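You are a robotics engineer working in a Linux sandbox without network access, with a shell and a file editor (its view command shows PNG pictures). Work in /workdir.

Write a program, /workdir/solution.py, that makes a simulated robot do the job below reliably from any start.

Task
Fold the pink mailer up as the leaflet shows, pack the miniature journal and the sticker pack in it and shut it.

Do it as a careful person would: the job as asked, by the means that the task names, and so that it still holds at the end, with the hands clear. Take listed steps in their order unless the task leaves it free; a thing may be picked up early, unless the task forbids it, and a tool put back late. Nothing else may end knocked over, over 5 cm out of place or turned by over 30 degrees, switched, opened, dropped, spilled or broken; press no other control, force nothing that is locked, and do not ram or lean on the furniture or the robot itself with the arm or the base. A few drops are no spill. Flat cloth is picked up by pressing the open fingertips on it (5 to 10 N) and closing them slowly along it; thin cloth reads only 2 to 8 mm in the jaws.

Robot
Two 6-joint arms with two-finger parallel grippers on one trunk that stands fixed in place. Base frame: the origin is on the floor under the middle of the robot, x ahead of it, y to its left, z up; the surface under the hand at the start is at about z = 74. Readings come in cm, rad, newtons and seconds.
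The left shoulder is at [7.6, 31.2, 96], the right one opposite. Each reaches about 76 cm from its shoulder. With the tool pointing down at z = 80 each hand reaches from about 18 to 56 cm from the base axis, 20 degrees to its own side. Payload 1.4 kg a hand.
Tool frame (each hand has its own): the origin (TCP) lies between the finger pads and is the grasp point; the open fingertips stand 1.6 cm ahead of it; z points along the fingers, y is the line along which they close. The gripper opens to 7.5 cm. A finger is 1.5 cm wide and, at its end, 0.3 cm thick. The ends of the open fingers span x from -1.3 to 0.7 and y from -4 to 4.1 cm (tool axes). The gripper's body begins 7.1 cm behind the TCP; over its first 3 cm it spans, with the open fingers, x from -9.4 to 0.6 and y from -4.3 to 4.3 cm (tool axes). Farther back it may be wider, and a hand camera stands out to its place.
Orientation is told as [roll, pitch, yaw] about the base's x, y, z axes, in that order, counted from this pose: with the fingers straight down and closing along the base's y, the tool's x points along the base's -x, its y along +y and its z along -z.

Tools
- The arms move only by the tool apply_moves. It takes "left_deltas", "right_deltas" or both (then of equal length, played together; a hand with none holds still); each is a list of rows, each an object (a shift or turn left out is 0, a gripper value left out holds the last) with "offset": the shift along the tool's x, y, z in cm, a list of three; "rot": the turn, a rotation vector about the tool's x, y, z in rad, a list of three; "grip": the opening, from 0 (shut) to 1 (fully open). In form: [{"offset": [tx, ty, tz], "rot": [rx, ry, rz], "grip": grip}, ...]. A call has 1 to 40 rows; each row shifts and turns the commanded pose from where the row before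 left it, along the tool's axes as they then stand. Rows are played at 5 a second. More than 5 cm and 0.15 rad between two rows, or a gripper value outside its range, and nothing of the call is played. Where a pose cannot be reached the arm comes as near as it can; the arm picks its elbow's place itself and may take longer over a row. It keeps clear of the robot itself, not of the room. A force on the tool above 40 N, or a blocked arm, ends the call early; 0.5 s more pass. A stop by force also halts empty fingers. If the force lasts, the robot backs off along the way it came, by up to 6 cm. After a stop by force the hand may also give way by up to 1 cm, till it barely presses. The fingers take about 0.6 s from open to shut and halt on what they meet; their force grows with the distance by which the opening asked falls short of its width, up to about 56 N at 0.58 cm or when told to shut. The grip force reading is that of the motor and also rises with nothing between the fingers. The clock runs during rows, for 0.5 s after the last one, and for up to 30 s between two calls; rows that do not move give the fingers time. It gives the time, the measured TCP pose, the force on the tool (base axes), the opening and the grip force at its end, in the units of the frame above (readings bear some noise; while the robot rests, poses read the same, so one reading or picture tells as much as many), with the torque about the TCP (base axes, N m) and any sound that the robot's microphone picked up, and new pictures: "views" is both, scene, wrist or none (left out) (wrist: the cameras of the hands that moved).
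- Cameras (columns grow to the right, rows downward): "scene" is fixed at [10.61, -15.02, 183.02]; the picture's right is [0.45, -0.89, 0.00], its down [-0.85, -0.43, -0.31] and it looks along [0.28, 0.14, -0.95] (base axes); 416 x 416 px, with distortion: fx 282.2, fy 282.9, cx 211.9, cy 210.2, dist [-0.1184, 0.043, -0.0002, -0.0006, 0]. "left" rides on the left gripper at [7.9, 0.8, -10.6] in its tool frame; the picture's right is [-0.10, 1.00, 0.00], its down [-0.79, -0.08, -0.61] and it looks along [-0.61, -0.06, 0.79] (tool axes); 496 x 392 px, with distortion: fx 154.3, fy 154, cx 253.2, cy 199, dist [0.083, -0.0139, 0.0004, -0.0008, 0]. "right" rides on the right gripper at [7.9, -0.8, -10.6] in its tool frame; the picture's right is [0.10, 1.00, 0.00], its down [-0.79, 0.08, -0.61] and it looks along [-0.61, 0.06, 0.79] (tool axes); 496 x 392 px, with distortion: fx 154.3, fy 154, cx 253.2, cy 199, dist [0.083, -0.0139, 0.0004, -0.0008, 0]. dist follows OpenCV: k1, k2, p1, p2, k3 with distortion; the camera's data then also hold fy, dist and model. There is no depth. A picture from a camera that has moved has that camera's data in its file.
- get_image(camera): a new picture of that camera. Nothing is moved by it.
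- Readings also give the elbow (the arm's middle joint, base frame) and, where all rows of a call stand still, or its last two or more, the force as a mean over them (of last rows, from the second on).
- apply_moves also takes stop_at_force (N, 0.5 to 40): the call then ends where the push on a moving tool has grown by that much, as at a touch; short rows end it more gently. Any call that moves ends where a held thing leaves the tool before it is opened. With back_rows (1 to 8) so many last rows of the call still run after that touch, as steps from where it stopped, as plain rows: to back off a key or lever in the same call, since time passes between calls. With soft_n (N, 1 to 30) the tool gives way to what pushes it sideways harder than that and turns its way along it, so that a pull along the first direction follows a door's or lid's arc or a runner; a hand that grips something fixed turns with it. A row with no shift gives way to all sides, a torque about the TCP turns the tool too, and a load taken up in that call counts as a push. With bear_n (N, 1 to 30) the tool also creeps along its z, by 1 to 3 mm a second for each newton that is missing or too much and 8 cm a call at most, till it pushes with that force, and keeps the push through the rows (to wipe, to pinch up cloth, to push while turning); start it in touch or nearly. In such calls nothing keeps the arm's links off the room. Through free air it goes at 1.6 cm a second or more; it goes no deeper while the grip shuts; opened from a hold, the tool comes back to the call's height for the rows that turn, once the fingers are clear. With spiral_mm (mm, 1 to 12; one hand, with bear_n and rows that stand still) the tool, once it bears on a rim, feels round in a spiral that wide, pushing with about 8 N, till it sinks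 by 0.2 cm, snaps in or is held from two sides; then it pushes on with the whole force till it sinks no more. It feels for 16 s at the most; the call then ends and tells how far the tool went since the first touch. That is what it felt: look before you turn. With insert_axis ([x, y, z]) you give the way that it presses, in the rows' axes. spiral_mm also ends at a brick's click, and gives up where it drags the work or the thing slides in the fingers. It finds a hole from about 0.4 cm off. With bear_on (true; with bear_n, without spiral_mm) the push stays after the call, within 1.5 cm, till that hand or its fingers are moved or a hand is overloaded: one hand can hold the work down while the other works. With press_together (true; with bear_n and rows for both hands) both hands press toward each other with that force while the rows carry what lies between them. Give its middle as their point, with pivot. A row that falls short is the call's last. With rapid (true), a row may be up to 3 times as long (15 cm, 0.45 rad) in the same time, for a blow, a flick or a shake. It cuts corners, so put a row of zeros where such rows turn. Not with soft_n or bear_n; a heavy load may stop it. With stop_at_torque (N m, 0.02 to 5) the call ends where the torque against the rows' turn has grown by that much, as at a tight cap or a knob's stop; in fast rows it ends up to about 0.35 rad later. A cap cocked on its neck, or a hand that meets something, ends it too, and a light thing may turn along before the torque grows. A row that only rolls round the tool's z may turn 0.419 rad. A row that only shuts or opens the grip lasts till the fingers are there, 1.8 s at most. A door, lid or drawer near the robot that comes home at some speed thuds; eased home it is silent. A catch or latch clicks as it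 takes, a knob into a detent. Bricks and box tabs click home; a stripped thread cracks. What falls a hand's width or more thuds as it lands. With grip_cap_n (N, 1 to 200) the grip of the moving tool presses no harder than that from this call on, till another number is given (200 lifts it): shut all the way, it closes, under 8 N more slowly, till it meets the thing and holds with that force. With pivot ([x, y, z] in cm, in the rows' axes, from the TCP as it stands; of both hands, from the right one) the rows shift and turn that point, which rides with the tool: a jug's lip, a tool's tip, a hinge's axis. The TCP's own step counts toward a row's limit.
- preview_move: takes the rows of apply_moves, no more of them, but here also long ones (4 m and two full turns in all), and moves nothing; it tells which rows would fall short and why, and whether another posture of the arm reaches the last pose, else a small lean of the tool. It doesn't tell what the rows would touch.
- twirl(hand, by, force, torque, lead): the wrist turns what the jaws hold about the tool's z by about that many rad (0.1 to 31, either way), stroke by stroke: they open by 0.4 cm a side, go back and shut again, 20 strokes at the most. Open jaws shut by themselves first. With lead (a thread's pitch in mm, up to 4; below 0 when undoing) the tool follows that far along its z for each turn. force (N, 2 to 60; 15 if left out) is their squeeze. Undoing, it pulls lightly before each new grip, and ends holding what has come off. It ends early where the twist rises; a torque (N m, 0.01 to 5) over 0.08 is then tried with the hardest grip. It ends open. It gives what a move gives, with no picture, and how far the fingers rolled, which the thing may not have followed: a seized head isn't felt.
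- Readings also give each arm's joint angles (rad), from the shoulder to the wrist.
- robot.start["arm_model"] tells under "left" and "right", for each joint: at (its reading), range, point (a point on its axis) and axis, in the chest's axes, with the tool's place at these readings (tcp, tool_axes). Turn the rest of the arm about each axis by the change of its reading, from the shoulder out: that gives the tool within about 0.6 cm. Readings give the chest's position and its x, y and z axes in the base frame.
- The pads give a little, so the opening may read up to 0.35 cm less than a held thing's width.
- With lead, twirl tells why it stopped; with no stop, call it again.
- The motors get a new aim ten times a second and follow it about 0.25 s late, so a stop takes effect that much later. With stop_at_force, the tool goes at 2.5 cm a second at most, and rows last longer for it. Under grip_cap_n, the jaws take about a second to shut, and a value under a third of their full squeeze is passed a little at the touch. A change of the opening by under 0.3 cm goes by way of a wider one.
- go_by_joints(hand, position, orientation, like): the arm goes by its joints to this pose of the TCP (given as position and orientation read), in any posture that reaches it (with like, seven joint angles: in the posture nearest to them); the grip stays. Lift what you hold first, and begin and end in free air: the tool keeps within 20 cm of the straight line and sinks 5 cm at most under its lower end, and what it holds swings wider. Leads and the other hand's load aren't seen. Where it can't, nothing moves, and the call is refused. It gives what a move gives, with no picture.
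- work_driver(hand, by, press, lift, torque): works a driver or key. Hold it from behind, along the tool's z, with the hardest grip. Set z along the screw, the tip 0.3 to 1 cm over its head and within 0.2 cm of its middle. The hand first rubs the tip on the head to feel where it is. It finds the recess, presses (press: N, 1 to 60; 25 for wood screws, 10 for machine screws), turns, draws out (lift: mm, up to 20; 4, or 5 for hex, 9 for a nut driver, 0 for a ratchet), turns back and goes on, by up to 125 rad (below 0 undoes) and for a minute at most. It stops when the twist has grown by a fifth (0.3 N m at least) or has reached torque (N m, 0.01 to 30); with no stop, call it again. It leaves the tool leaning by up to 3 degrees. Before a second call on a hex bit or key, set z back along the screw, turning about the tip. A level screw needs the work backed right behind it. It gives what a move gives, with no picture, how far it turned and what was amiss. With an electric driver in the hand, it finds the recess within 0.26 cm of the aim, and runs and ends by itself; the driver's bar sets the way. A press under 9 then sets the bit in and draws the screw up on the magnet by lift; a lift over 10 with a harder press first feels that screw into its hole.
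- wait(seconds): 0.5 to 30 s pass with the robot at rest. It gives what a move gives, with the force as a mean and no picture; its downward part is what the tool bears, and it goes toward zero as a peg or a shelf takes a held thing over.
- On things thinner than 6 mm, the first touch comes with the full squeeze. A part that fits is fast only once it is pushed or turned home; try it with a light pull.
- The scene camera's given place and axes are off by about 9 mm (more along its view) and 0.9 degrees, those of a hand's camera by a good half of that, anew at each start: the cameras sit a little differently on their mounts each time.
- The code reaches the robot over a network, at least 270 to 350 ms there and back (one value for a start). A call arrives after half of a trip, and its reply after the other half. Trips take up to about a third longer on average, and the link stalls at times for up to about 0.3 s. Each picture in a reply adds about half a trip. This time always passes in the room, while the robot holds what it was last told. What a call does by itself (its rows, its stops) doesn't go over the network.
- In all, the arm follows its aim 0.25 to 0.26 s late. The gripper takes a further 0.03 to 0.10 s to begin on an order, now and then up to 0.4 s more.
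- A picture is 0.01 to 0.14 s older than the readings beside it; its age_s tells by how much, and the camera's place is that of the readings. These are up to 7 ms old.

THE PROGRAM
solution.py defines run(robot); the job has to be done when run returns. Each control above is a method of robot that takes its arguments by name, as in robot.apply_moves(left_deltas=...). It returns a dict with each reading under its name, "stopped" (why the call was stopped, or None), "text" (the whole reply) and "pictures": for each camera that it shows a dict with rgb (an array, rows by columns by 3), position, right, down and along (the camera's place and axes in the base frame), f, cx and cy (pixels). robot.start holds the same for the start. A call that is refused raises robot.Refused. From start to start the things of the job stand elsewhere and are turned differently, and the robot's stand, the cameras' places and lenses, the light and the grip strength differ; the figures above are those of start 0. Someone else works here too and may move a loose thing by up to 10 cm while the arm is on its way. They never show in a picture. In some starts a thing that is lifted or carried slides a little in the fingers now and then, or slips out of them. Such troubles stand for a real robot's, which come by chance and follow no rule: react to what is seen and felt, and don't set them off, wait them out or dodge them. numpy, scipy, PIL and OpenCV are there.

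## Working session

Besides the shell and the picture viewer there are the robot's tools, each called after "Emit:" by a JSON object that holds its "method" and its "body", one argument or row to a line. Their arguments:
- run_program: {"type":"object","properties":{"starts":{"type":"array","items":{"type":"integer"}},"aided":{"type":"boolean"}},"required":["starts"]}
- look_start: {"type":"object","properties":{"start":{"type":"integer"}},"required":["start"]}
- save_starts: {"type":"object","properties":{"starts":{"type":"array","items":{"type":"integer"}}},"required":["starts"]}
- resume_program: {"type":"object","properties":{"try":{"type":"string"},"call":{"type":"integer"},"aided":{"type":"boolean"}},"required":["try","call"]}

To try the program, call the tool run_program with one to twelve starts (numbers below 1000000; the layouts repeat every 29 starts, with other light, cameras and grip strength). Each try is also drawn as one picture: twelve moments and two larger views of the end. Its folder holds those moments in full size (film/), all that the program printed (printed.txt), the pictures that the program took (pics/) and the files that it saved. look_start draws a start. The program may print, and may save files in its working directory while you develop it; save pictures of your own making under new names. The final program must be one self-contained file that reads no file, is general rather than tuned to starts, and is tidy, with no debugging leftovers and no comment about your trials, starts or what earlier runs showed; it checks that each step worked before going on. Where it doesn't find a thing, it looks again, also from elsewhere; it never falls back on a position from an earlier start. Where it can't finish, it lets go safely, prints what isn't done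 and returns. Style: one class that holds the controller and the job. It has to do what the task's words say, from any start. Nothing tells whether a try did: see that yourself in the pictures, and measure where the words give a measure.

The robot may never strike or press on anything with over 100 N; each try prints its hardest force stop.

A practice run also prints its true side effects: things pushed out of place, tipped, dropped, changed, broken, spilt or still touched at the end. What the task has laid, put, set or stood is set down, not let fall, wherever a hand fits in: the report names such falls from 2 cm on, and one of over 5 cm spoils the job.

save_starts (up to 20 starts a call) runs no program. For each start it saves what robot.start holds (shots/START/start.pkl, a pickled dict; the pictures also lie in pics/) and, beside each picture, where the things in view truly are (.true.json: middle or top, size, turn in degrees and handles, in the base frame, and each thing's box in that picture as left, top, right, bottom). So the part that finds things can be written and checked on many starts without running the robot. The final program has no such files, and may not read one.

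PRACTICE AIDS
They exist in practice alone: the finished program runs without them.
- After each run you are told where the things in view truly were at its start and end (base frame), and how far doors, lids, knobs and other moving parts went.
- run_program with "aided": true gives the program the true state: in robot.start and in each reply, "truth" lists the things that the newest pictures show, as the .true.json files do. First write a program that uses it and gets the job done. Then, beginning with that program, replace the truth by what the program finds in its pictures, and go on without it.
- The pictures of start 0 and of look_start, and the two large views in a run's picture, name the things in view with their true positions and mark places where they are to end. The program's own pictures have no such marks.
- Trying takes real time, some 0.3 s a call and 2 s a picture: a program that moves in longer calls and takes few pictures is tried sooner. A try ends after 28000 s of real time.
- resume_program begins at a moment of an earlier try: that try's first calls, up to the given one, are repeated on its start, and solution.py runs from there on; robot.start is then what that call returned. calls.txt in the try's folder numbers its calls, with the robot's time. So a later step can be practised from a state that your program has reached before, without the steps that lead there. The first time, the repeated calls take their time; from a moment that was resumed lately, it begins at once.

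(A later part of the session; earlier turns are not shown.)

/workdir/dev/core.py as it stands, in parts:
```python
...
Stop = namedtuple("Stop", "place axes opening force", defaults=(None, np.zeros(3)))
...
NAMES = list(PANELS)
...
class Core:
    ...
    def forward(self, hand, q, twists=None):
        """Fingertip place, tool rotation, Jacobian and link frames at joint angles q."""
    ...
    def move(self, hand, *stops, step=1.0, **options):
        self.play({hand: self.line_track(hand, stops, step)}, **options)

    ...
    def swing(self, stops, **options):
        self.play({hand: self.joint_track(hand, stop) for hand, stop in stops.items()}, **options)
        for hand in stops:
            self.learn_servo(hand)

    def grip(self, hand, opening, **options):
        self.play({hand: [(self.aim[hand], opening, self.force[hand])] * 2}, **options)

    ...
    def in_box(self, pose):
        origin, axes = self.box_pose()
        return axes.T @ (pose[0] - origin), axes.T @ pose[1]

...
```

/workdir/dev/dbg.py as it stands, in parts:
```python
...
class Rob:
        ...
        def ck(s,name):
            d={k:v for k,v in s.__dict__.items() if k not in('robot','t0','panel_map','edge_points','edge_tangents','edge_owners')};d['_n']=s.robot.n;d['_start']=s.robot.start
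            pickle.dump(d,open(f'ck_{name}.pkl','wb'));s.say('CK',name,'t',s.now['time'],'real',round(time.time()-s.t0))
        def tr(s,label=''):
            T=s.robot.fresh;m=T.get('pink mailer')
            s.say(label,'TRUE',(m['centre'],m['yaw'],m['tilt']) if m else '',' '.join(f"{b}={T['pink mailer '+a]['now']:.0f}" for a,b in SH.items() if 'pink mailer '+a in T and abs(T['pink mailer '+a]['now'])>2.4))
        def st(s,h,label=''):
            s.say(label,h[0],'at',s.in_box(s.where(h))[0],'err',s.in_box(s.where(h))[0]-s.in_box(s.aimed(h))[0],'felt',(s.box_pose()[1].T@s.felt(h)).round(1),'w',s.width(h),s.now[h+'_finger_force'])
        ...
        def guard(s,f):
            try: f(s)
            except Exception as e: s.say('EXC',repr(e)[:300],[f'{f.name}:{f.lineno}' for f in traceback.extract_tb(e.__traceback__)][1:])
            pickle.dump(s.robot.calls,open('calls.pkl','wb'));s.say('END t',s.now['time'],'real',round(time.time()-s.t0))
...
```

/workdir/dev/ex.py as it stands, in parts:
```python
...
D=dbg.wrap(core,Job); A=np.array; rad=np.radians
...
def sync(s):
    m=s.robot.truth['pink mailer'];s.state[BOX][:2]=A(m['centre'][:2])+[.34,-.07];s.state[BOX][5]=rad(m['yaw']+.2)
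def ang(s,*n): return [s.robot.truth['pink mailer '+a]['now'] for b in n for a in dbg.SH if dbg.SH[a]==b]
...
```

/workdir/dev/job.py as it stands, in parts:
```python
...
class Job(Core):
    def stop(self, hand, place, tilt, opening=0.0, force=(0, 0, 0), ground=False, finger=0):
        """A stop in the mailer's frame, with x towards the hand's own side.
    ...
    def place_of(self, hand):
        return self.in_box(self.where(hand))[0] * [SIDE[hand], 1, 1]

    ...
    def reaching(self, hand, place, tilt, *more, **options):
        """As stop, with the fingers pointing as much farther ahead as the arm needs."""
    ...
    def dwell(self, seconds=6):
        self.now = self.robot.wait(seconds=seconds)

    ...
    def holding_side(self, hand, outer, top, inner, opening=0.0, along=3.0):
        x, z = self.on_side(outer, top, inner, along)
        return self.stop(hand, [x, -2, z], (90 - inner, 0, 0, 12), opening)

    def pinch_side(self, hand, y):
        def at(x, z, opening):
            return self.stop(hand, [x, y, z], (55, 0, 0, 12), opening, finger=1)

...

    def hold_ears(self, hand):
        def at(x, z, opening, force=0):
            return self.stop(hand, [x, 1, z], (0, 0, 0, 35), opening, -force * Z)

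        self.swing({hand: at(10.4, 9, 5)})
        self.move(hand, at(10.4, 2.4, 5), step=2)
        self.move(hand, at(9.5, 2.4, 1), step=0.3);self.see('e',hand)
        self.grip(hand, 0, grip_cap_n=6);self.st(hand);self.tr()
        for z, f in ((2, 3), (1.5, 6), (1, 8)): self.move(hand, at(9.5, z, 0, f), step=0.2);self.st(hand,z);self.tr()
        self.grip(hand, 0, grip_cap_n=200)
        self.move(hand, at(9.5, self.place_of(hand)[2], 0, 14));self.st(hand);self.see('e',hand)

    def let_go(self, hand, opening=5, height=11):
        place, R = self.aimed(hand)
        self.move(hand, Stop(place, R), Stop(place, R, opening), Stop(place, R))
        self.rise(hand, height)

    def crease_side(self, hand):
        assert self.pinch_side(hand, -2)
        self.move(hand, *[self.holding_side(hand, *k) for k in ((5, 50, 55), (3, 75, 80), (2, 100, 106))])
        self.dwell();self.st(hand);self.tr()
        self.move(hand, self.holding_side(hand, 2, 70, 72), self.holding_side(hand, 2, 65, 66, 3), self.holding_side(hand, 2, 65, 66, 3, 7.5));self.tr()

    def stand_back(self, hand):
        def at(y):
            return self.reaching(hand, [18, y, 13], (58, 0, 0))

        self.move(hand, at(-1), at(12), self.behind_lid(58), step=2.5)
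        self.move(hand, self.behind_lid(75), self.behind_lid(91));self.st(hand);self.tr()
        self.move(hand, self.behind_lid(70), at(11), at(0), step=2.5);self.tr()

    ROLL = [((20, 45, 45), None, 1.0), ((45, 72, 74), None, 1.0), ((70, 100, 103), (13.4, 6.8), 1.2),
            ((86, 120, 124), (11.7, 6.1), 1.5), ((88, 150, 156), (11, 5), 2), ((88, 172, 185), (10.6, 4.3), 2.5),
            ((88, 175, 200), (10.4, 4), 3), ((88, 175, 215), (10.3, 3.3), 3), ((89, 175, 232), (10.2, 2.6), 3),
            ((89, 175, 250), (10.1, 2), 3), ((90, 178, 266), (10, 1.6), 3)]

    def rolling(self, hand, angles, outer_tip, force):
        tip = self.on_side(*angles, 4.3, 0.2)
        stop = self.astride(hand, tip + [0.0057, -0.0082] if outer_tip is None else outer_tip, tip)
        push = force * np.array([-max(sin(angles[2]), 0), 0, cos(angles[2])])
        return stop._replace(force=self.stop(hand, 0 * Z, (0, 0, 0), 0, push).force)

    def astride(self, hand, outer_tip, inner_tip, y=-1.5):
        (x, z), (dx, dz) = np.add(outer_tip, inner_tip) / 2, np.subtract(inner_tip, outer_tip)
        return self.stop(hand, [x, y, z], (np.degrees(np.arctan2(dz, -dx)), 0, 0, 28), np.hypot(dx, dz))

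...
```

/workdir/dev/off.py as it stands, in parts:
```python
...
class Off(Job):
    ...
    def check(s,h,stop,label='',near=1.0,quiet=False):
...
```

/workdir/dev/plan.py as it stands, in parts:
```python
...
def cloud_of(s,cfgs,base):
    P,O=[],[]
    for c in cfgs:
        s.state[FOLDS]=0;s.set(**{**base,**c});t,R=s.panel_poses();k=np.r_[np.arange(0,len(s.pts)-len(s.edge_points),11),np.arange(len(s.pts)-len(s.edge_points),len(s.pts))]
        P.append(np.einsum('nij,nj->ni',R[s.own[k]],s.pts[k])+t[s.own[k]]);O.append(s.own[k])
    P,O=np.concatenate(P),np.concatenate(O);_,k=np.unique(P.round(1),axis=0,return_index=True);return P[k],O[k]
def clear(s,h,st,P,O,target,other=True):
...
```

View /workdir/view/a.png

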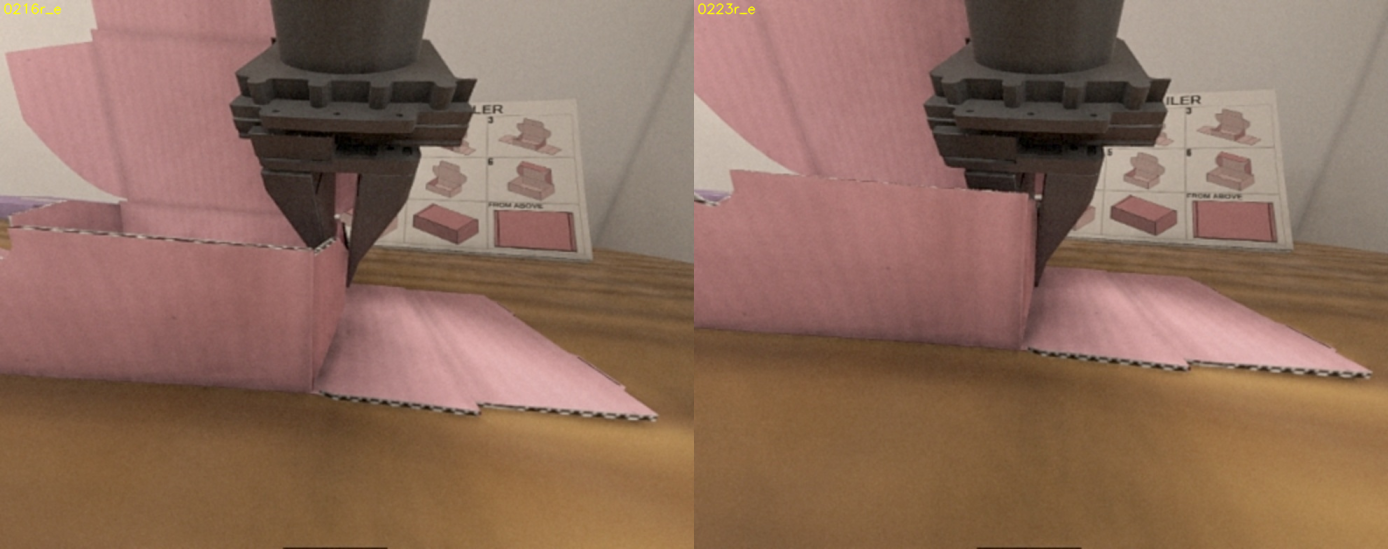

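Emit:
{"method": "resume_program", "body": {
  "try": "054_start1",
  "call": 223,
  "aided": true
}}

```text
start 1: the program ran to its end; ended at 608 s after 11 calls; force stops 0; side effects: mailer right front ear is still touched; mailer right back ear is still touched; mailer is still touched; picture: runs/055_start1/film.png
truly, at the start (base frame, cm): pink mailer middle [37.6, -0.7, 74.1], turned -84.0 degrees; miniature journal middle [31.5, 42.5, 74.9], turned 28.0 degrees; pink mailer inside top [38.0, -0.7, 74.3], turned -84.0 degrees; sticker pack middle [26.7, -28.2, 74.8], turned 44.0 degrees; pink mailer right front ear middle [30.2, -13.7, 74.1], turned to -0.0 degrees (shut 90.0, open 0.0); pink mailer left inner wall middle [35.6, 18.5, 74.1], turned to 0.0 degrees (shut 90.0, open 0.0); pink mailer left wall top middle [35.9, 15.3, 74.1], turned to 0.0 degrees (shut 90.0, open 0.0); pink mailer left outer wall middle [36.2, 12.0, 74.1], turned to -0.0 degrees (shut 90.0, open 0.0); pink mailer right outer wall middle [38.9, -13.4, 74.1], turned to -0.0 degrees (shut 90.0, open 0.0); pink mailer right wall top middle [39.2, -16.7, 74.1], turned to 0.0 degrees (shut 90.0, open 0.0); pink mailer right inner wall middle [39.6, -19.9, 74.1], turned to 0.0 degrees (shut 90.0, open 0.0); pink mailer left front ear middle [27.6, 10.4, 74.1], turned to -0.0 degrees (shut 90.0, open 0.0); pink mailer left back ear middle [45.0, 12.2, 74.1], turned to 0.0 degrees (shut 90.0, open 0.0); pink mailer front wall middle [28.8, -1.6, 74.1], turned to 0.0 degrees (shut 90.0, open 0.0); pink mailer right back ear middle [47.5, -11.8, 74.1], turned to 0.0 degrees (shut 90.0, open 0.0); pink mailer left lid wing middle [54.0, 11.9, 74.1], turned to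 0.0 degrees (shut 90.0, open 0.0)
truly, at the end (base frame, cm): pink mailer middle [41.7, 0.0, 74.1], turned -92.0 degrees; miniature journal middle [31.5, 42.5, 74.9], turned 28.0 degrees; pink mailer inside top [42.1, 0.0, 74.3], turned -92.0 degrees; sticker pack middle [26.7, -28.2, 74.8], turned 44.0 degrees; pink mailer left front ear middle [38.5, 10.1, 77.2], turned to 81.1 degrees (shut 90.0, open 0.0); pink mailer right back ear middle [44.5, -9.6, 76.9], turned to 90.2 degrees (shut 90.0, open 0.0); pink mailer right front ear middle [37.7, -9.3, 77.2], turned to 90.1 degrees (shut 90.0, open 0.0); pink mailer right outer wall middle [41.1, -12.8, 74.2], turned to 0.9 degrees (shut 90.0, open 0.0); pink mailer left outer wall middle [42.2, 12.8, 74.2], turned to 0.1 degrees (shut 90.0, open 0.0); pink mailer left wall top middle [42.3, 16.1, 74.3], turned to 27.9 degrees (shut 90.0, open 0.0); pink mailer left back ear middle [45.3, 10.0, 76.9], turned to 75.2 degrees (shut 90.0, open 0.0); pink mailer right wall top middle [41.0, -16.0, 74.2], turned to 1.0 degrees (shut 90.0, open 0.0); pink mailer left inner wall middle [42.4, 18.9, 75.8], turned to -0.5 degrees (shut 90.0, open 0.0); pink mailer right inner wall middle [40.9, -19.3, 74.4], turned to -0.0 degrees (shut 90.0, open 0.0); pink mailer right lid wing middle [45.9, -11.0, 85.8], turned to 6.5 degrees (shut 90.0, open 0.0); pink mailer back wall middle [47.4, -0.2, 77.1], turned to 92.3 degrees (shut 90.0, open 0.0)
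truly, parts that move: pink mailer right front ear turns from 90 (shut) to 0 (open) degrees: -0 at the start, -0 to 90.4 on the way, 90.1 at the end; pink mailer left inner wall turns from 90 (shut) to 0 (open) degrees: 0 at the start, -0.5 to 6.5 on the way, -0.5 at the end; pink mailer left wall top turns from 90 (shut) to 0 (open) degrees: 0 at the start, 0 to 28.3 on the way, 27.9 at the end; pink mailer left outer wall turns from 90 (shut) to 0 (open) degrees: -0 at the start, -0 to 0.7 on the way, 0.1 at the end; pink mailer right outer wall turns from 90 (shut) to 0 (open) degrees: -0 at the start, -0 to 0.9 on the way, 0.9 at the end; pink mailer right wall top turns from 90 (shut) to 0 (open) degrees: 0 at the start, 0 to 1 on the way, 1 at the end; pink mailer right inner wall turns from 90 (shut) to 0 (open) degrees: 0 at the start, 0 to 0 on the way, -0 at the end; pink mailer left front ear turns from 90 (shut) to 0 (open) degrees: -0 at the start, -0 to 90.1 on the way, 81.1 at the end
```

```bash
cd /workdir; dev/L
```

```text
/workdir/runs/055_start1
[226] 4 l at [-9.47 -1.82  7.98] err [ 0.21 -0.32 -0.19] felt [ 0.3  0.2 -0.2] w 5.84 0.0
[226]  TRUE ([41.4, 0.1, 74.1], -91.0, 0) B=92 Lfe=81 Lbe=75 Lt=28 Lw=18 Rfe=90 Rbe=90 Rw=6
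[227] 6 l at [-8.44 -2.34  4.19] err [-0.61 -0.84 -0.92] felt [-0.  -0.1  0.1] w 5.81 0.1
[227]  TRUE ([41.4, 0.1, 74.1], -91.0, 0) F=84 Lfe=81 Lbe=75 Lt=28 Lw=18 Rfe=90 Rbe=90 Rw=6
[228] 8 l at [-9.81 -2.33  2.65] err [-1.8  -0.83 -0.88] felt [ 2.  -0.3 -0.6] w 4.68 1.3
[228]  TRUE ([41.5, 0.1, 74.1], -91.0, 0) F=84 Lfe=81 Lbe=75 Lt=28 Lw=20 Rfe=90 Rbe=90
[229] 10 l at [-9.   -2.07  1.74] err [-0.16 -0.57 -0.3 ] felt [ 0.   0.6 -0.9] w 2.52 0.1
[229]  TRUE ([41.7, 0.0, 74.1], -92.0, 0) F=84 Lfe=85 Lbe=75 Lt=28 Rfe=90 Rbe=90 Rw=6
[230] 11 l at [-9.57 -1.63  1.65] err [-0.24 -0.13 -0.03] felt [ 0.7  0.6 -1.2] w 1.33 0.1
[230]  TRUE ([41.7, 0.0, 74.1], -92.0, 0) F=84 Lfe=83 Lbe=75 Lt=28 Rfe=90 Rbe=90 Rw=6
[230] CK tent t 602.0 real 29
[231] 1.0 l at [-9.52 -2.14  0.73] err [-0.04 -0.64 -0.67] felt [-0.7 -0.4 -0.8] w 1.01 0.0
[231]  TRUE ([41.7, 0.0, 74.1], -92.0, 0) F=84 Lfe=86 Lbe=75 Lt=28 Rfe=90 Rbe=90 Rw=6
[232] 0.8 l at [-9.63 -2.22  0.6 ] err [-0.15 -0.72 -0.3 ] felt [ 0.   1.2 -4.4] w 0.81 0.1
[232]  TRUE ([41.7, 0.0, 74.1], -92.0, 0) F=84 Lfe=87 Lbe=75 Lt=28 Rfe=90 Rbe=90 Rw=6
[233]  l at [-9.6  -2.19  0.62] err [-0.12 -0.69 -0.28] felt [ 0.   1.2 -4.6] w 0.21 57.4
[233]  TRUE ([41.7, 0.0, 74.1], -92.0, 0) F=84 Lfe=90 Lbe=75 Lt=28 Rfe=90 Rbe=90 Rw=6
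[234]  TRUE ([41.7, 0.0, 74.1], -92.0, 0) B=92 Lfe=81 Lbe=75 Lt=28 Rfe=90 Rbe=90 Rw=6
[234] CK sq t 608.0 real 37
[234] END t 608.0 real 37
```

```bash
cd /workdir; python3 - <<'E'
s=open('dev/job.py').read()
s=s.replace("(3, 75, 80), (2, 100, 106))","(3, 75, 80), (2, 100, 106), (2, 118, 126))").replace("self.holding_side(hand, 2, 70, 72), self.holding_side(hand, 2, 65, 66, 3), self.holding_side(hand, 2, 65, 66, 3, 7.5)","self.holding_side(hand, 2, 100, 104), self.holding_side(hand, 2, 74, 75), self.holding_side(hand, 2, 70, 70, 3), self.holding_side(hand, 2, 70, 70, 3, 7.5)")
s=s.replace("(90 - inner, 0, 0, 12)","(90 - inner, 0, 0, 0)").replace("(55, 0, 0, 12), opening, finger=1","(55, 0, 0, 0), opening, finger=1")
open('dev/job.py','w').write(s)
E
cat > solution.py <<'E'
import sys; sys.path.insert(0,'/workdir/dev')
from ex import *
def exp(s):
    h='left';o='right'
    def at(z,w,f=0): return s.stop(h,[9.48,-1.5,z],(0,0,0,28),w,-f*Z)
    s.crease_side(h);s.ck('creased')
    s.move(h,s.stop(h,[21,-1.5,8],(45,0,0,20)),s.stop(h,[21,-1.5,5],(55,0,0,28)),step=2.5)
    R=[((0,62,62),None,0),((25,92,94),None,1),((50,120,123),(14,4.8),1),((72,145,149),(12.3,4.6),1.2),((86,162,168),(10.8,4.5),1.5)]+s.ROLL[5:]
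    for a,b in ((0,3),(3,5),(5,7),(7,9),(9,11)):
        s.move(h,*[s.rolling(h,*k) for k in R[a:b]],step=.6);s.st(h,b);s.tr()
    z=s.place_of(h)[2];s.move(h,at(z,1.4));s.grip(h,0,grip_cap_n=8);s.move(h,at(z,0,6));s.st(h);s.tr();s.ck('tent');assert ang(s,'Li')[0]>80
    s.let_go(o);s.tr()
    r=lambda x,y,z:s.reaching(o,[x,y,z],(60,0,0))
    s.swing({o:r(18,0,11)});s.move(o,r(18,10,9),r(6,9.5,9),step=2.5)
    for y in (7,6.5,6,5.4,4.8): s.move(o,r(6,y,9));s.st(o);s.tr()
    s.ck('pushed')
    for dz,f in ((.3,8),(.6,10),(1.2,12)):
        s.move(h,at(z-dz,0,f),step=.2);s.st(h,dz);s.tr()
    s.grip(h,5);s.tr();s.ck('sq')
def run(robot): D(robot,'/workdir/runs/052_start1/ck_stood.pkl').guard(exp)
E
```

```text
(no output)
```

Emit:
{"method": "resume_program", "body": {
  "try": "052_start1",
  "call": 210,
  "aided": true
}}

```text
start 1: the program ran to its end; ended at 606 s after 15 calls; force stops 0; side effects: mailer front is still touched; mailer left front ear is still touched; picture: runs/056_start1/film.png
truly, at the start (base frame, cm): pink mailer middle [37.6, -0.7, 74.1], turned -84.0 degrees; miniature journal middle [31.5, 42.5, 74.9], turned 28.0 degrees; pink mailer inside top [38.0, -0.7, 74.3], turned -84.0 degrees; sticker pack middle [26.7, -28.2, 74.8], turned 44.0 degrees; pink mailer right front ear middle [30.2, -13.7, 74.1], turned to -0.0 degrees (shut 90.0, open 0.0); pink mailer left inner wall middle [35.6, 18.5, 74.1], turned to 0.0 degrees (shut 90.0, open 0.0); pink mailer left wall top middle [35.9, 15.3, 74.1], turned to 0.0 degrees (shut 90.0, open 0.0); pink mailer left outer wall middle [36.2, 12.0, 74.1], turned to -0.0 degrees (shut 90.0, open 0.0); pink mailer right outer wall middle [38.9, -13.4, 74.1], turned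 to -0.0 degrees (shut 90.0, open 0.0); pink mailer right wall top middle [39.2, -16.7, 74.1], turned to 0.0 degrees (shut 90.0, open 0.0); pink mailer right inner wall middle [39.6, -19.9, 74.1], turned to 0.0 degrees (shut 90.0, open 0.0); pink mailer left front ear middle [27.6, 10.4, 74.1], turned to -0.0 degrees (shut 90.0, open 0.0); pink mailer left back ear middle [45.0, 12.2, 74.1], turned to 0.0 degrees (shut 90.0, open 0.0); pink mailer front wall middle [28.8, -1.6, 74.1], turned to 0.0 degrees (shut 90.0, open 0.0); pink mailer right back ear middle [47.5, -11.8, 74.1], turned to 0.0 degrees (shut 90.0, open 0.0); pink mailer left lid wing middle [54.0, 11.9, 74.1], turned to 0.0 degrees (shut 90.0, open 0.0)
truly, at the end (base frame, cm): pink mailer middle [41.0, -0.1, 74.2], turned -91.0 degrees; miniature journal middle [31.5, 42.5, 74.9], turned 28.0 degrees; pink mailer inside top [41.4, -0.1, 74.3], turned -91.0 degrees; sticker pack middle [26.7, -28.2, 74.8], turned 44.0 degrees; pink mailer left front ear middle [37.9, 9.5, 77.0], turned to 90.3 degrees (shut 90.0, open 0.0); pink mailer left outer wall middle [41.2, 12.7, 74.2], turned to 0.0 degrees (shut 90.0, open 0.0); pink mailer front wall middle [35.1, 0.0, 77.1], turned to 90.4 degrees (shut 90.0, open 0.0); pink mailer right front ear middle [37.4, -10.1, 77.0], turned to 77.0 degrees (shut 90.0, open 0.0); pink mailer left wall top middle [41.3, 15.8, 74.5], turned to 60.4 degrees (shut 90.0, open 0.0); pink mailer left back ear middle [46.1, 10.0, 77.8], turned to 75.4 degrees (shut 90.0, open 0.0); pink mailer left inner wall middle [41.3, 17.4, 77.3], turned to -0.2 degrees (shut 90.0, open 0.0); pink mailer right outer wall middle [40.7, -12.9, 74.2], turned to 0.4 degrees (shut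 90.0, open 0.0); pink mailer right back ear middle [45.8, -10.4, 77.8], turned to 73.3 degrees (shut 90.0, open 0.0); pink mailer back wall middle [48.2, -0.2, 76.8], turned to 62.2 degrees (shut 90.0, open 0.0); pink mailer left lid wing middle [50.5, 9.7, 85.4], turned to 52.8 degrees (shut 90.0, open 0.0); pink mailer right inner wall middle [40.6, -19.4, 74.3], turned to -0.0 degrees (shut 90.0, open 0.0)
truly, parts that move: pink mailer right front ear turns from 90 (shut) to 0 (open) degrees: -0 at the start, -0 to 77 on the way, 77 at the end; pink mailer left inner wall turns from 90 (shut) to 0 (open) degrees: 0 at the start, -0.2 to 10.5 on the way, -0.2 at the end; pink mailer left wall top turns from 90 (shut) to 0 (open) degrees: 0 at the start, 0 to 111.6 on the way, 60.4 at the end; pink mailer left outer wall turns from 90 (shut) to 0 (open) degrees: -0 at the start, -0 to 7.9 on the way, 0 at the end; pink mailer right outer wall turns from 90 (shut) to 0 (open) degrees: -0 at the start, -0 to 0.5 on the way, 0.4 at the end; pink mailer right wall top turns from 90 (shut) to 0 (open) degrees: 0 at the start, 0 to 0 on the way, 0 at the end; pink mailer right inner wall turns from 90 (shut) to 0 (open) degrees: 0 at the start, 0 to 0 on the way, -0 at the end; pink mailer left front ear turns from 90 (shut) to 0 (open) degrees: -0 at the start, -0 to 90.3 on the way, 90.3 at the end
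```

```bash
cd /workdir; dev/L | sed 's/Rfe=.*//'
```

```text
/workdir/runs/056_start1
[213]  l at [-18.74  -2.14   2.68] err [ 0.16 -0.14 -0.12] felt [-1.   0.2  0.7] w 0.2 57.3
[213]  TRUE ([40.9, 0.0, 74.2], -91.0, 0) F=90 B=83 Lfe=81 Lbe=75 Lo=8 Lt=22 Li=4 Lw=18 
[215]  l at [-13.7   -2.12   3.52] err [-0.07 -0.13  0.19] felt [-0.   0.2 -0.6] w 0.2 56.7
[215]  TRUE ([40.9, -0.1, 74.2], -91.0, 0) F=90 B=58 Lfe=81 Lbe=75 Lo=4 Lt=112 Li=10 Lw=63 
[216]  TRUE ([40.9, -0.1, 74.1], -91.0, 0) F=90 B=62 Lfe=81 Lbe=75 Lt=65 Lw=53 
[216] CK creased t 584.6 real 39
[218] 3 l at [-12.38  -1.83   6.73] err [ 0.17 -0.34 -0.13] felt [ 0.4  0.3 -0.6] w 5.06 0.2
[218]  TRUE ([41.0, -0.1, 74.1], -91.0, 0) F=90 B=62 Lfe=81 Lbe=75 Lt=63 Lw=53 
[219] 5 l at [-8.32 -1.92  5.62] err [-0.21 -0.43 -0.27] felt [ 0.9  0.7 -1.8] w 6.06 0.1
[219]  TRUE ([41.0, -0.1, 74.1], -91.0, 0) F=90 B=62 Lfe=81 Lbe=75 Lt=60 Lw=53 
[220] 7 l at [-8.44 -2.57  3.46] err [-0.62 -1.07 -0.92] felt [ 0.1  0.4 -0.5] w 5.26 0.0
[220]  TRUE ([41.0, -0.1, 74.1], -91.0, 0) F=90 B=62 Lfe=81 Lbe=75 Lt=60 Lw=53 
[221] 9 l at [-8.77 -2.16  2.1 ] err [-0.44 -0.66 -0.6 ] felt [0.1 0.1 0. ] w 3.76 0.1
[221]  TRUE ([41.0, -0.1, 74.1], -91.0, 0) F=90 B=62 Lfe=81 Lbe=75 Lt=60 Lw=53 
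[222] 11 l at [-9.61 -1.86  1.54] err [-0.29 -0.36 -0.14] felt [ 0.5  0.6 -0.9] w 1.36 0.0
[222]  TRUE ([41.0, -0.1, 74.1], -91.0, 0) F=90 B=62 Lfe=82 Lbe=75 Lt=60 Lw=53 
[225]  l at [-9.53 -1.59  1.54] err [-0.05 -0.09  0.  ] felt [ 0.1  0.3 -6.5] w 0.29 9.6
[225]  TRUE ([41.0, -0.1, 74.2], -91.0, 0) F=90 B=62 Lfe=90 Lbe=75 Lt=60 Lw=53 
[225] CK tent t 605.9 real 70
[225] EXC AssertionError() ['exp:11']
[225] END t 605.9 real 70
```

```bash
cd /workdir; cat >> dev/plan.py <<'E'
class Dry(Off):
    "Runs job methods offline; reports the least clearance of each move."
    def __init__(s,*a,**k):
        Off.__init__(s,*a,**k);s.cfg=[{}];s.base={};s.ignore=[];s.below=1.5;s.now=dict(s.now);s.touch=['floor']
    def scene(s,ignore=(),cfg=({},),**base): s.base.update(base);s.cfg=cfg;s.ignore=list(ignore)
    def play(s,tracks,**k):
        import traceback
        P,O=cloud_of(s,s.cfg,s.base);keep=~np.isin(O,[NAMES.index(n) for n in s.ignore]);P,O=P[keep],O[keep]
        for h,tr in tracks.items():
            worst={}
            for i,(q,w,f) in enumerate(tr):
                s.aim[h],s.opening[h],s.force[h]=q,w,f;s.seed=q
                if i%2==0 or i==len(tr)-1:
                    st=Stop(*s.forward(h,q)[:2],w);c,n=clear(s,h,st,P,O,s.touch)
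                    if c<worst.get(n,(s.below,))[0]: worst[n]=(c,s.in_box(st)[0].round(1))
            if worst: print('/'.join(f'{f.name}:{f.lineno}' for f in traceback.extract_stack()[:-2] if f.name not in('move','grip','swing'))[-45:],h[0],' | '.join(f'{n} {c:.1f} @{p}' for n,(c,p) in worst.items()))
    def width(s,h): return max(s.opening[h],.2)
    def nop(s,*a,**k): pass
    st=tr=see=ck=dwell=settle=learn_servo=say=nop
E
python3 - <<'E'
s=open('/workdir/dev/job.py').read()
s=s.replace("(90 - inner, 0, 0, 0)","(90 - inner, 0, 0, 25)").replace("(55, 0, 0, 0), opening, finger=1","(50, 0, 0, 25), opening, finger=1").replace("[x, -2, z], (90","[x, -2.5, z], (90").replace("pinch_side(hand, -2)","pinch_side(hand, -2.5)")
a=s.index("        self.move(hand, self.holding_side(hand, 2, 100, 104)");b=s.index("    def stand_back")
s=s[:a]+'''        self.move(hand, *[self.holding_side(hand, *k) for k in ((20, 118, 122), (35, 118, 122), (52, 118, 122))])
        self.dwell(4);self.st(hand);self.tr()
        self.move(hand, self.holding_side(hand, 30, 95, 95), self.holding_side(hand, 28, 92, 92, 3), self.holding_side(hand, 28, 92, 92, 3, 7.5));self.tr()

'''+s[b:]
a=s.index("    ROLL = ");b=s.index("((88, 172, 185)")
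s=s[:a]+'''    ROLL = [((20, 80, 80), None, 0), ((40, 108, 110), (14.6, 6.6), 0.6), ((58, 130, 133), (13.8, 4.8), 1),
            ((74, 148, 152), (12.3, 4.6), 1.2), ((86, 162, 168), (10.8, 4.5), 1.5), '''+s[b:]
s=s.replace("    def astride(",'''    def roll_side(self, hand):
        self.move(hand, self.stop(hand, [19, -1.5, 11], (30, 0, 0, 25)), self.stop(hand, [19.5, -1.5, 7.5], (55, 0, 0, 28)), step=2.5)
        for a, b in ((0, 3), (3, 5), (5, 7), (7, 9), (9, 11)):
            self.move(hand, *[self.rolling(hand, *k) for k in self.ROLL[a:b]], step=0.6);self.st(hand,b);self.tr()

    def astride(''')
open('/workdir/dev/job.py','w').write(s)
E
cat > solution.py <<'E'
import sys; sys.path.insert(0,'/workdir/dev')
from ex import *
h='left';o='right'
def one(s):
    s.crease_side(h);s.ck('creased');s.roll_side(h)
def two(s):
    def at(z,w,f=0): return s.stop(h,[9.48,-1.5,z],(0,0,0,28),w,-f*Z)
    z=s.place_of(h)[2];s.move(h,at(z,1.4));s.grip(h,0,grip_cap_n=8);s.move(h,at(z,0,6));s.st(h);s.tr();s.ck('tent')
    s.let_go(o);s.tr()
    r=lambda x,y,z:s.reaching(o,[x,y,z],(62,0,0))
    s.swing({o:r(18,0,11)});s.move(o,r(18,10,9),r(6,9.5,9),step=2.5)
    for y in (7,6.5,6,5.4,4.8): s.move(o,r(6,y,9));s.st(o);s.tr()
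    s.ck('pushed')
    for dz,f in ((.3,8),(.6,10),(1.2,12)):
        s.move(h,at(z-dz,0,f),step=.2);s.st(h,dz);s.tr()
    s.grip(h,5);s.tr();s.ck('sq')
def exp(s): one(s);assert ang(s,'Li')[0]>80;two(s)
def run(robot): D(robot,'/workdir/runs/052_start1/ck_stood.pkl').guard(exp)
E
cat > /tmp/p.py <<'E'
import sys;sys.path[:0]=['/workdir/dev','/workdir']
from plan import *
import solution as S
s=Dry(41,0,-90);s.check('right',s.stop('right',[5,-5.9,2.6],(25,0,90)),quiet=True);s.check('left',s.stop('left',[18,0,13],(58,0,0)),quiet=True)
s.scene(['left outer','left top','left inner','left front ear','left back ear'],F=90,B=84,lid=5,Lw=18,Rw=8,Lfe=80,Lbe=80,Rfe=77,Rbe=73)
S.one(s);S.two(s)
E
python3 /tmp/p.py
```

```text
<module>:6/one:5/crease_side:181 l other -4.2 @[-13.6  -2.5   3.3]
<module>:6/one:5/crease_side:183 l other -4.4 @[-11.5  -2.5   7.9]
<module>:6/one:5/crease_side:185 l other -2.9 @[-12.   -2.5   7.7]
<module>:6/one:5/roll_side:209 l left wing:fing 1.4 @[-8.  -1.5  5.6] | other 0.6 @[-7.8 -1.5  4.4]
<module>:6/one:5/roll_side:209 l other 0.3 @[-8.2 -1.5  3.1]
<module>:6/one:5/roll_side:209 l other 0.4 @[-8.6 -1.5  2.4] | front:fing 1.3 @[-9.3 -1.5  1.7]
<module>:6/two:8 l left wing:fing 1.2 @[-9.4 -1.5  1.7] | other 1.3 @[-9.5 -1.5  1.7]
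<module>:6/two:8 l other 1.3 @[-9.5 -1.5  1.7]
<module>:6/two:8 l other 1.3 @[-9.5 -1.5  1.7]
<module>:6/two:9/let_go:176 r front:tip -0.0 @[ 5.  -5.9  2.6] | other 1.2 @[ 5.  -5.9  2.6]
<module>:6/two:9/let_go:177/rise:41 r other 0.9 @[ 5.  -5.9 11. ]
<module>:6/two:11 r other 1.2 @[ 5.3 -5.8 10.8] | tuck:body 1.0 @[ 9.1 -4.6  9.3] | right wing:body 0.6 @[10.4 -4.1  9.2] | right wing:fing 0.5 @[11.6 -3.6  9.3]
<module>:6/two:12 r right wing:fing -0.2 @[6. 7. 9.]
<module>:6/two:12 r right wing:fing -0.5 @[6.  6.5 9. ]
<module>:6/two:12 r right wing:fing -0.9 @[6. 6. 9.]
<module>:6/two:12 r right wing:body -1.1 @[6.  5.4 9. ]
<module>:6/two:12 r right wing:body -1.6 @[6.  4.8 9. ]
<module>:6/two:15 l front:fing 1.1 @[-9.5 -1.5  1.4]
<module>:6/two:15 l front:fing 1.0 @[-9.5 -1.5  1.1]
<module>:6/two:15 l front:fing 0.7 @[-9.5 -1.5  0.5]
<module>:6/two:16 l front:fing 0.7 @[-9.5 -1.5  0.5]
```

```bash
cd /workdir; sed -i 's/(2, 118, 126))/(2, 108, 116))/; s/((20, 118, 122), (35, 118, 122), (52, 118, 122))/((20, 110, 114), (35, 110, 114), (52, 110, 114))/' dev/job.py; sed -i "s/^    s.crease_side(h);/    s.move(o,s.stop(o,[5,-5.9,2.6],(25,0,90),0,-12*Z));s.crease_side(h);/" solution.py; python3 /tmp/p.py | head -5
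```

```text
<module>:6/one:5 r front:tip -0.0 @[ 5.  -5.9  2.6]
<module>:6/one:5/crease_side:181 l other -0.0 @[-14.2  -2.5   3.6]
<module>:6/one:5/crease_side:183 l other -1.4 @[-12.   -2.5   8.1]
<module>:6/one:5/crease_side:185 l other 0.3 @[-12.5  -2.5   7.8]
<module>:6/one:5/roll_side:209 l left wing:fing 1.4 @[-8.  -1.5  5.6] | other 0.6 @[-7.8 -1.5  4.4]
```

Emit:
{"method": "resume_program", "body": {
  "try": "052_start1",
  "call": 210,
  "aided": true
}}

```text
start 1: the program ran to its end; ended at 607 s after 15 calls; force stops 0; side effects: mailer front is still touched; mailer left front ear is still touched; mailer left inner is still touched; picture: runs/057_start1/film.png
truly, at the start (base frame, cm): pink mailer middle [37.6, -0.7, 74.1], turned -84.0 degrees; miniature journal middle [31.5, 42.5, 74.9], turned 28.0 degrees; pink mailer inside top [38.0, -0.7, 74.3], turned -84.0 degrees; sticker pack middle [26.7, -28.2, 74.8], turned 44.0 degrees; pink mailer right front ear middle [30.2, -13.7, 74.1], turned to -0.0 degrees (shut 90.0, open 0.0); pink mailer left inner wall middle [35.6, 18.5, 74.1], turned to 0.0 degrees (shut 90.0, open 0.0); pink mailer left wall top middle [35.9, 15.3, 74.1], turned to 0.0 degrees (shut 90.0, open 0.0); pink mailer left outer wall middle [36.2, 12.0, 74.1], turned to -0.0 degrees (shut 90.0, open 0.0); pink mailer right outer wall middle [38.9, -13.4, 74.1], turned to -0.0 degrees (shut 90.0, open 0.0); pink mailer right wall top middle [39.2, -16.7, 74.1], turned to 0.0 degrees (shut 90.0, open 0.0); pink mailer right inner wall middle [39.6, -19.9, 74.1], turned to 0.0 degrees (shut 90.0, open 0.0); pink mailer left front ear middle [27.6, 10.4, 74.1], turned to -0.0 degrees (shut 90.0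, open 0.0); pink mailer left back ear middle [45.0, 12.2, 74.1], turned to 0.0 degrees (shut 90.0, open 0.0); pink mailer front wall middle [28.8, -1.6, 74.1], turned to 0.0 degrees (shut 90.0, open 0.0); pink mailer right back ear middle [47.5, -11.8, 74.1], turned to 0.0 degrees (shut 90.0, open 0.0); pink mailer left lid wing middle [54.0, 11.9, 74.1], turned to 0.0 degrees (shut 90.0, open 0.0)
truly, at the end (base frame, cm): pink mailer middle [41.7, -0.2, 74.2], turned -92.0 degrees; miniature journal middle [31.5, 42.5, 74.9], turned 28.0 degrees; pink mailer inside top [42.1, -0.2, 74.4], turned -92.0 degrees; sticker pack middle [26.7, -28.2, 74.8], turned 44.0 degrees; pink mailer left front ear middle [38.6, 9.3, 77.2], turned to 92.6 degrees (shut 90.0, open 0.0); pink mailer left inner wall middle [42.1, 12.3, 75.5], turned to 7.3 degrees (shut 90.0, open 0.0); pink mailer front wall middle [35.7, 0.0, 77.2], turned to 88.3 degrees (shut 90.0, open 0.0); pink mailer right front ear middle [37.9, -10.1, 77.0], turned to 77.0 degrees (shut 90.0, open 0.0); pink mailer left outer wall middle [42.1, 12.6, 74.2], turned to -2.3 degrees (shut 90.0, open 0.0); pink mailer left back ear middle [45.8, 9.1, 77.5], turned to 92.8 degrees (shut 90.0, open 0.0); pink mailer left wall top middle [42.2, 15.3, 74.3], turned to 152.7 degrees (shut 90.0, open 0.0); pink mailer right outer wall middle [41.3, -12.9, 74.2], turned to 0.9 degrees (shut 90.0, open 0.0); pink mailer right back ear middle [45.3, -10.5, 77.3], turned to 73.3 degrees (shut 90.0, open 0.0); pink mailer left lid wing middle [48.6, 10.3, 86.0], turned to 17.5 degrees (shut 90.0, open 0.0); pink mailer back wall middle [48.1, -0.4, 77.2], turned to 80.5 degrees (shut 90.0, open 0.0); pink mailer right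 inner wall middle [41.1, -19.5, 74.3], turned to -0.0 degrees (shut 90.0, open 0.0)
truly, parts that move: pink mailer right front ear turns from 90 (shut) to 0 (open) degrees: -0 at the start, -0 to 77 on the way, 77 at the end; pink mailer left inner wall turns from 90 (shut) to 0 (open) degrees: 0 at the start, 0 to 12 on the way, 7.3 at the end; pink mailer left wall top turns from 90 (shut) to 0 (open) degrees: 0 at the start, 0 to 152.7 on the way, 152.7 at the end; pink mailer left outer wall turns from 90 (shut) to 0 (open) degrees: -0 at the start, -2.3 to 24.6 on the way, -2.3 at the end; pink mailer right outer wall turns from 90 (shut) to 0 (open) degrees: -0 at the start, -0 to 1.8 on the way, 0.9 at the end; pink mailer right wall top turns from 90 (shut) to 0 (open) degrees: 0 at the start, 0 to 0 on the way, 0 at the end; pink mailer right inner wall turns from 90 (shut) to 0 (open) degrees: 0 at the start, 0 to 0 on the way, -0 at the end; pink mailer left front ear turns from 90 (shut) to 0 (open) degrees: -0 at the start, -0 to 100.5 on the way, 92.6 at the end
```

```bash
cd /workdir; dev/L | sed 's/Rfe=.*//'
```

```text
/workdir/runs/057_start1
[214]  l at [-18.63  -2.56   2.9 ] err [ 0.27 -0.06  0.1 ] felt [-1.6 -0.7  0.7] w 0.2 56.5
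[214]  TRUE ([40.9, -0.1, 74.1], -91.0, 0) F=90 B=83 Lfe=81 Lbe=75 Lo=9 Lt=24 Li=6 Lw=18 
[216]  l at [-14.39  -2.55   3.75] err [-0.2  -0.05  0.1 ] felt [ 0.5 -0.7  2. ] w 0.2 57.4
[216]  TRUE ([40.9, -0.1, 74.2], -91.0, 0) F=91 B=83 Lfe=81 Lbe=75 Lo=4 Lt=100 Li=11 Lw=18 
[217] TEXT the left forearm leant on something, up to 14 N
[218] TEXT the left forearm leant on something, up to 11 N
[218]  l at [-13.76  -2.79   6.69] err [-1.76 -0.29 -1.44] felt [ 4.3 -4.  11.1] w 0.21 56.7
[218]  TRUE ([41.2, 0.1, 74.5], -89.0, 2) F=90 B=83 Lfe=84 Lbe=75 Lo=25 Lt=82 Li=6 Lw=18 
[219] TEXT the left forearm leant on something, up to 9 N
[219]  TRUE ([41.6, -0.1, 74.2], -91.0, 0) F=89 B=81 Lfe=81 Lbe=76 Lo=15 Lt=57 Lw=18 
[219] CK creased t 590.5 real 47
[221] 3 l at [-11.81  -1.61   6.94] err [-0.05 -0.12  0.09] felt [ 3.2  1.6 -4.4] w 5.79 0.1
[221]  TRUE ([41.6, -0.1, 74.1], -91.0, 0) F=89 B=81 Lfe=81 Lbe=76 Lo=15 Lt=107 Li=7 Lw=18 
[222] 5 l at [-9.57 -1.47  5.35] err [-1.46  0.03 -0.55] felt [ 4.5  1.  -4.4] w 6.12 0.4
[222]  TRUE ([41.7, -0.2, 74.2], -92.0, 0) F=89 B=81 lid=6 Lfe=93 Lbe=92 Lo=16 Lt=129 Li=7 Lw=18 
[223] 7 l at [-9.16 -1.6   4.01] err [-1.34 -0.1  -0.38] felt [ 1.4 -1.1 -1.5] w 5.19 0.6
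[223]  TRUE ([41.7, -0.2, 74.1], -92.0, 0) F=89 B=81 lid=6 Lfe=100 Lbe=98 Lo=15 Lt=137 Li=7 Lw=18 
[224] 9 l at [-9.55 -1.61  2.59] err [-1.23 -0.11 -0.11] felt [ 1.7 -0.4 -1.9] w 3.74 0.7
[224]  TRUE ([41.7, -0.2, 74.1], -92.0, 0) F=89 B=81 Lfe=100 Lbe=98 Lo=5 Lt=151 Li=7 Lw=18 
[225] 11 l at [-9.91 -1.51  2.65] err [-0.59 -0.01  0.98] felt [  3.2   3.8 -10.1] w 1.76 23.1
[225]  TRUE ([41.7, -0.2, 74.2], -92.0, 0) F=88 B=80 Lfe=93 Lbe=93 Lt=153 Li=7 Lw=18 
[225] EXC AssertionError() ['exp:17']
[225] END t 606.7 real 75
```

```bash
cd /workdir; python3 - <<'E'
s=open('/workdir/dev/job.py').read()
a=s.index("    ROLL = ");b=s.index("((88, 172, 185)")
s=s[:a]+'''    ROLL = [((20, 45, 45), None, 0.8), ((45, 74, 79), None, 0.8), ((70, 101, 107), (13.2, 6.8), 0.8),
            ((86, 118, 125), (11.7, 6.1), 1), ((88, 146, 156), (11, 5), 1.5), ((88, 170, 185), (10.6, 4.3), 2.5),
            ((88, 175, 200), (10.4, 4), 3), ((88, 175, 215), (10.3, 3.3), 3), ((89, 175, 232), (10.2, 2.6), 3),
            ((89, 175, 250), (10.1, 2), 3), ((90, 178, 266), (10, 1.6), 3)]

'''+s[s.index("    def rolling"):]
a=s.index("    def roll_side");b=s.index("    def astride")
s=s[:a]+'''    def roll_side(self, hand, between=None):
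        def at(x, z):
            return self.stop(hand, [x, -1.5, z], (55, 0, 0, 20), ground=True)

        self.move(hand, at(24, 6), at(23.5, 0.2), step=2.5)
        self.move(hand, at(20.6, 0.2), at(20, 1.5))
        for a, b in ((0, 2), (2, 4), (4, 6), (6, 8), (8, 10), (10, 11)):
            self.move(hand, *[self.rolling(hand, *k) for k in self.ROLL[a:b]], step=0.6);self.st(hand,b);self.tr()
            if b == 4 and between: between()

'''+s[b:]
a=s.index("    def hold_ears");b=s.index("    def let_go")
s=s[:a]+'''    def on_ears(self, hand, x, z, opening, force=0):
        return self.stop(hand, [x, 0.5, z], (0, 0, 0, 35), opening, -force * Z)

    def hold_ears(self, hand):
        self.swing({hand: self.on_ears(hand, 10.4, 9, 5)})
        self.move(hand, self.on_ears(hand, 10.4, 1.7, 5), step=2)
        self.move(hand, self.on_ears(hand, 10.2, 1.7, 1), self.on_ears(hand, 9.5, 1.7, 0), step=0.2)
        self.grip(hand, 0);self.st(hand);self.tr()
        self.move(hand, self.on_ears(hand, 9.5, 1.7, 0, 8));self.st(hand);self.tr()

    def press_ears(self, hand):
        self.grip(hand, 0, grip_cap_n=15);self.st(hand);self.tr()
        for z, f in ((1.5, 14), (1.2, 20), (0.9, 24)): self.move(hand, self.on_ears(hand, 9.5, z, 0, f), step=0.1);self.st(hand,z);self.tr()
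        self.grip(hand, 0, grip_cap_n=200)
        self.move(hand, self.on_ears(hand, 9.5, self.place_of(hand)[2], 0, 14))

'''+s[b:]
open('/workdir/dev/job.py','w').write(s)
E
cat > solution.py <<'E'
import sys; sys.path.insert(0,'/workdir/dev')
from ex import *
def exp(s):
    h='left';o='right'
    def at(z,w,f=0): return s.stop(h,[9.48,-1.5,z],(0,0,0,28),w,-f*Z)
    def mid(): s.ck('mid');assert ang(s,'Lo')[0]>70;s.press_ears(o)
    s.let_go(o);s.tr();sync(s);s.hold_ears(o);sync(s);s.ck('two')
    s.roll_side(h,mid)
    s.ck('tent')
    for z,w in ((1.4,1.0),(.9,.8)):
        s.move(h,at(z,w,4),step=.3);s.st(h,w);s.tr()
    s.grip(h,0);s.st(h);s.tr();s.grip(h,5);s.tr();s.ck('sq')
def run(robot): D(robot,'/workdir/runs/052_start1/ck_stood.pkl').guard(exp)
E
```

```text
(no output)
```

Emit:
{"method": "resume_program", "body": {
  "try": "052_start1",
  "call": 210,
  "aided": true
}}

```text
start 1: the program ran to its end; ended at 617 s after 26 calls; force stops 0; side effects: mailer is still touched; mailer right front ear is still touched; mailer right back ear is still touched; mailer right side is still touched; mailer left inner is still touched; picture: runs/058_start1/film.png
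truly, at the start (base frame, cm): pink mailer middle [37.6, -0.7, 74.1], turned -84.0 degrees; miniature journal middle [31.5, 42.5, 74.9], turned 28.0 degrees; pink mailer inside top [38.0, -0.7, 74.3], turned -84.0 degrees; sticker pack middle [26.7, -28.2, 74.8], turned 44.0 degrees; pink mailer right front ear middle [30.2, -13.7, 74.1], turned to -0.0 degrees (shut 90.0, open 0.0); pink mailer left inner wall middle [35.6, 18.5, 74.1], turned to 0.0 degrees (shut 90.0, open 0.0); pink mailer left wall top middle [35.9, 15.3, 74.1], turned to 0.0 degrees (shut 90.0, open 0.0); pink mailer left outer wall middle [36.2, 12.0, 74.1], turned to -0.0 degrees (shut 90.0, open 0.0); pink mailer right outer wall middle [38.9, -13.4, 74.1], turned to -0.0 degrees (shut 90.0, open 0.0); pink mailer right wall top middle [39.2, -16.7, 74.1], turned to 0.0 degrees (shut 90.0, open 0.0); pink mailer right inner wall middle [39.6, -19.9, 74.1], turned to 0.0 degrees (shut 90.0, open 0.0); pink mailer left front ear middle [27.6, 10.4, 74.1], turned to -0.0 degrees (shut 90.0, open 0.0); pink mailer left back ear middle [45.0, 12.2, 74.1], turned to 0.0 degrees (shut 90.0, open 0.0); pink mailer front wall middle [28.8, -1.6, 74.1], turned to 0.0 degrees (shut 90.0, open 0.0); pink mailer right back ear middle [47.5, -11.8, 74.1], turned to 0.0 degrees (shut 90.0, open 0.0); pink mailer left lid wing middle [54.0, 11.9, 74.1], turned to 0.0 degrees (shut 90.0, open 0.0)
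truly, at the end (base frame, cm): pink mailer middle [41.4, 0.1, 74.1], turned -92.0 degrees; miniature journal middle [31.5, 42.5, 74.9], turned 28.0 degrees; pink mailer inside top [41.8, 0.1, 74.3], turned -92.0 degrees; sticker pack middle [26.7, -28.2, 74.8], turned 44.0 degrees; pink mailer left front ear middle [38.2, 9.7, 77.2], turned to 89.5 degrees (shut 90.0, open 0.0); pink mailer left outer wall middle [41.7, 9.9, 77.1], turned to 89.7 degrees (shut 90.0, open 0.0); pink mailer left inner wall middle [41.7, 8.7, 77.5], turned to 100.4 degrees (shut 90.0, open 0.0); pink mailer right front ear middle [37.6, -9.3, 77.2], turned to 89.1 degrees (shut 90.0, open 0.0); pink mailer right outer wall middle [41.0, -12.7, 74.2], turned to 0.3 degrees (shut 90.0, open 0.0); pink mailer right back ear middle [44.3, -9.6, 76.9], turned to 89.2 degrees (shut 90.0, open 0.0); pink mailer left wall top middle [41.7, 9.6, 80.2], turned to 68.1 degrees (shut 90.0, open 0.0); pink mailer left back ear middle [44.9, 9.5, 76.9], turned to 89.5 degrees (shut 90.0, open 0.0); pink mailer right wall top middle [40.9, -16.0, 74.2], turned to 1.0 degrees (shut 90.0, open 0.0); pink mailer right inner wall middle [40.8, -19.2, 74.3], turned to -0.0 degrees (shut 90.0, open 0.0); pink mailer front wall middle [35.3, 0.3, 77.1], turned to 85.2 degrees (shut 90.0, open 0.0); pink mailer right lid wing middle [45.9, -10.9, 85.9], turned to 7.8 degrees (shut 90.0, open 0.0)
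truly, parts that move: pink mailer right front ear turns from 90 (shut) to 0 (open) degrees: -0 at the start, -0 to 90 on the way, 89.1 at the end; pink mailer left inner wall turns from 90 (shut) to 0 (open) degrees: 0 at the start, 0 to 110.6 on the way, 100.4 at the end; pink mailer left wall top turns from 90 (shut) to 0 (open) degrees: 0 at the start, 0 to 78.9 on the way, 68.1 at the end; pink mailer left outer wall turns from 90 (shut) to 0 (open) degrees: -0 at the start, -0 to 90 on the way, 89.7 at the end; pink mailer right outer wall turns from 90 (shut) to 0 (open) degrees: -0 at the start, -0 to 0.5 on the way, 0.3 at the end; pink mailer right wall top turns from 90 (shut) to 0 (open) degrees: 0 at the start, 0 to 1 on the way, 1 at the end; pink mailer right inner wall turns from 90 (shut) to 0 (open) degrees: 0 at the start, 0 to 0 on the way, -0 at the end; pink mailer left front ear turns from 90 (shut) to 0 (open) degrees: -0 at the start, -0 to 89.6 on the way, 89.5 at the end
```

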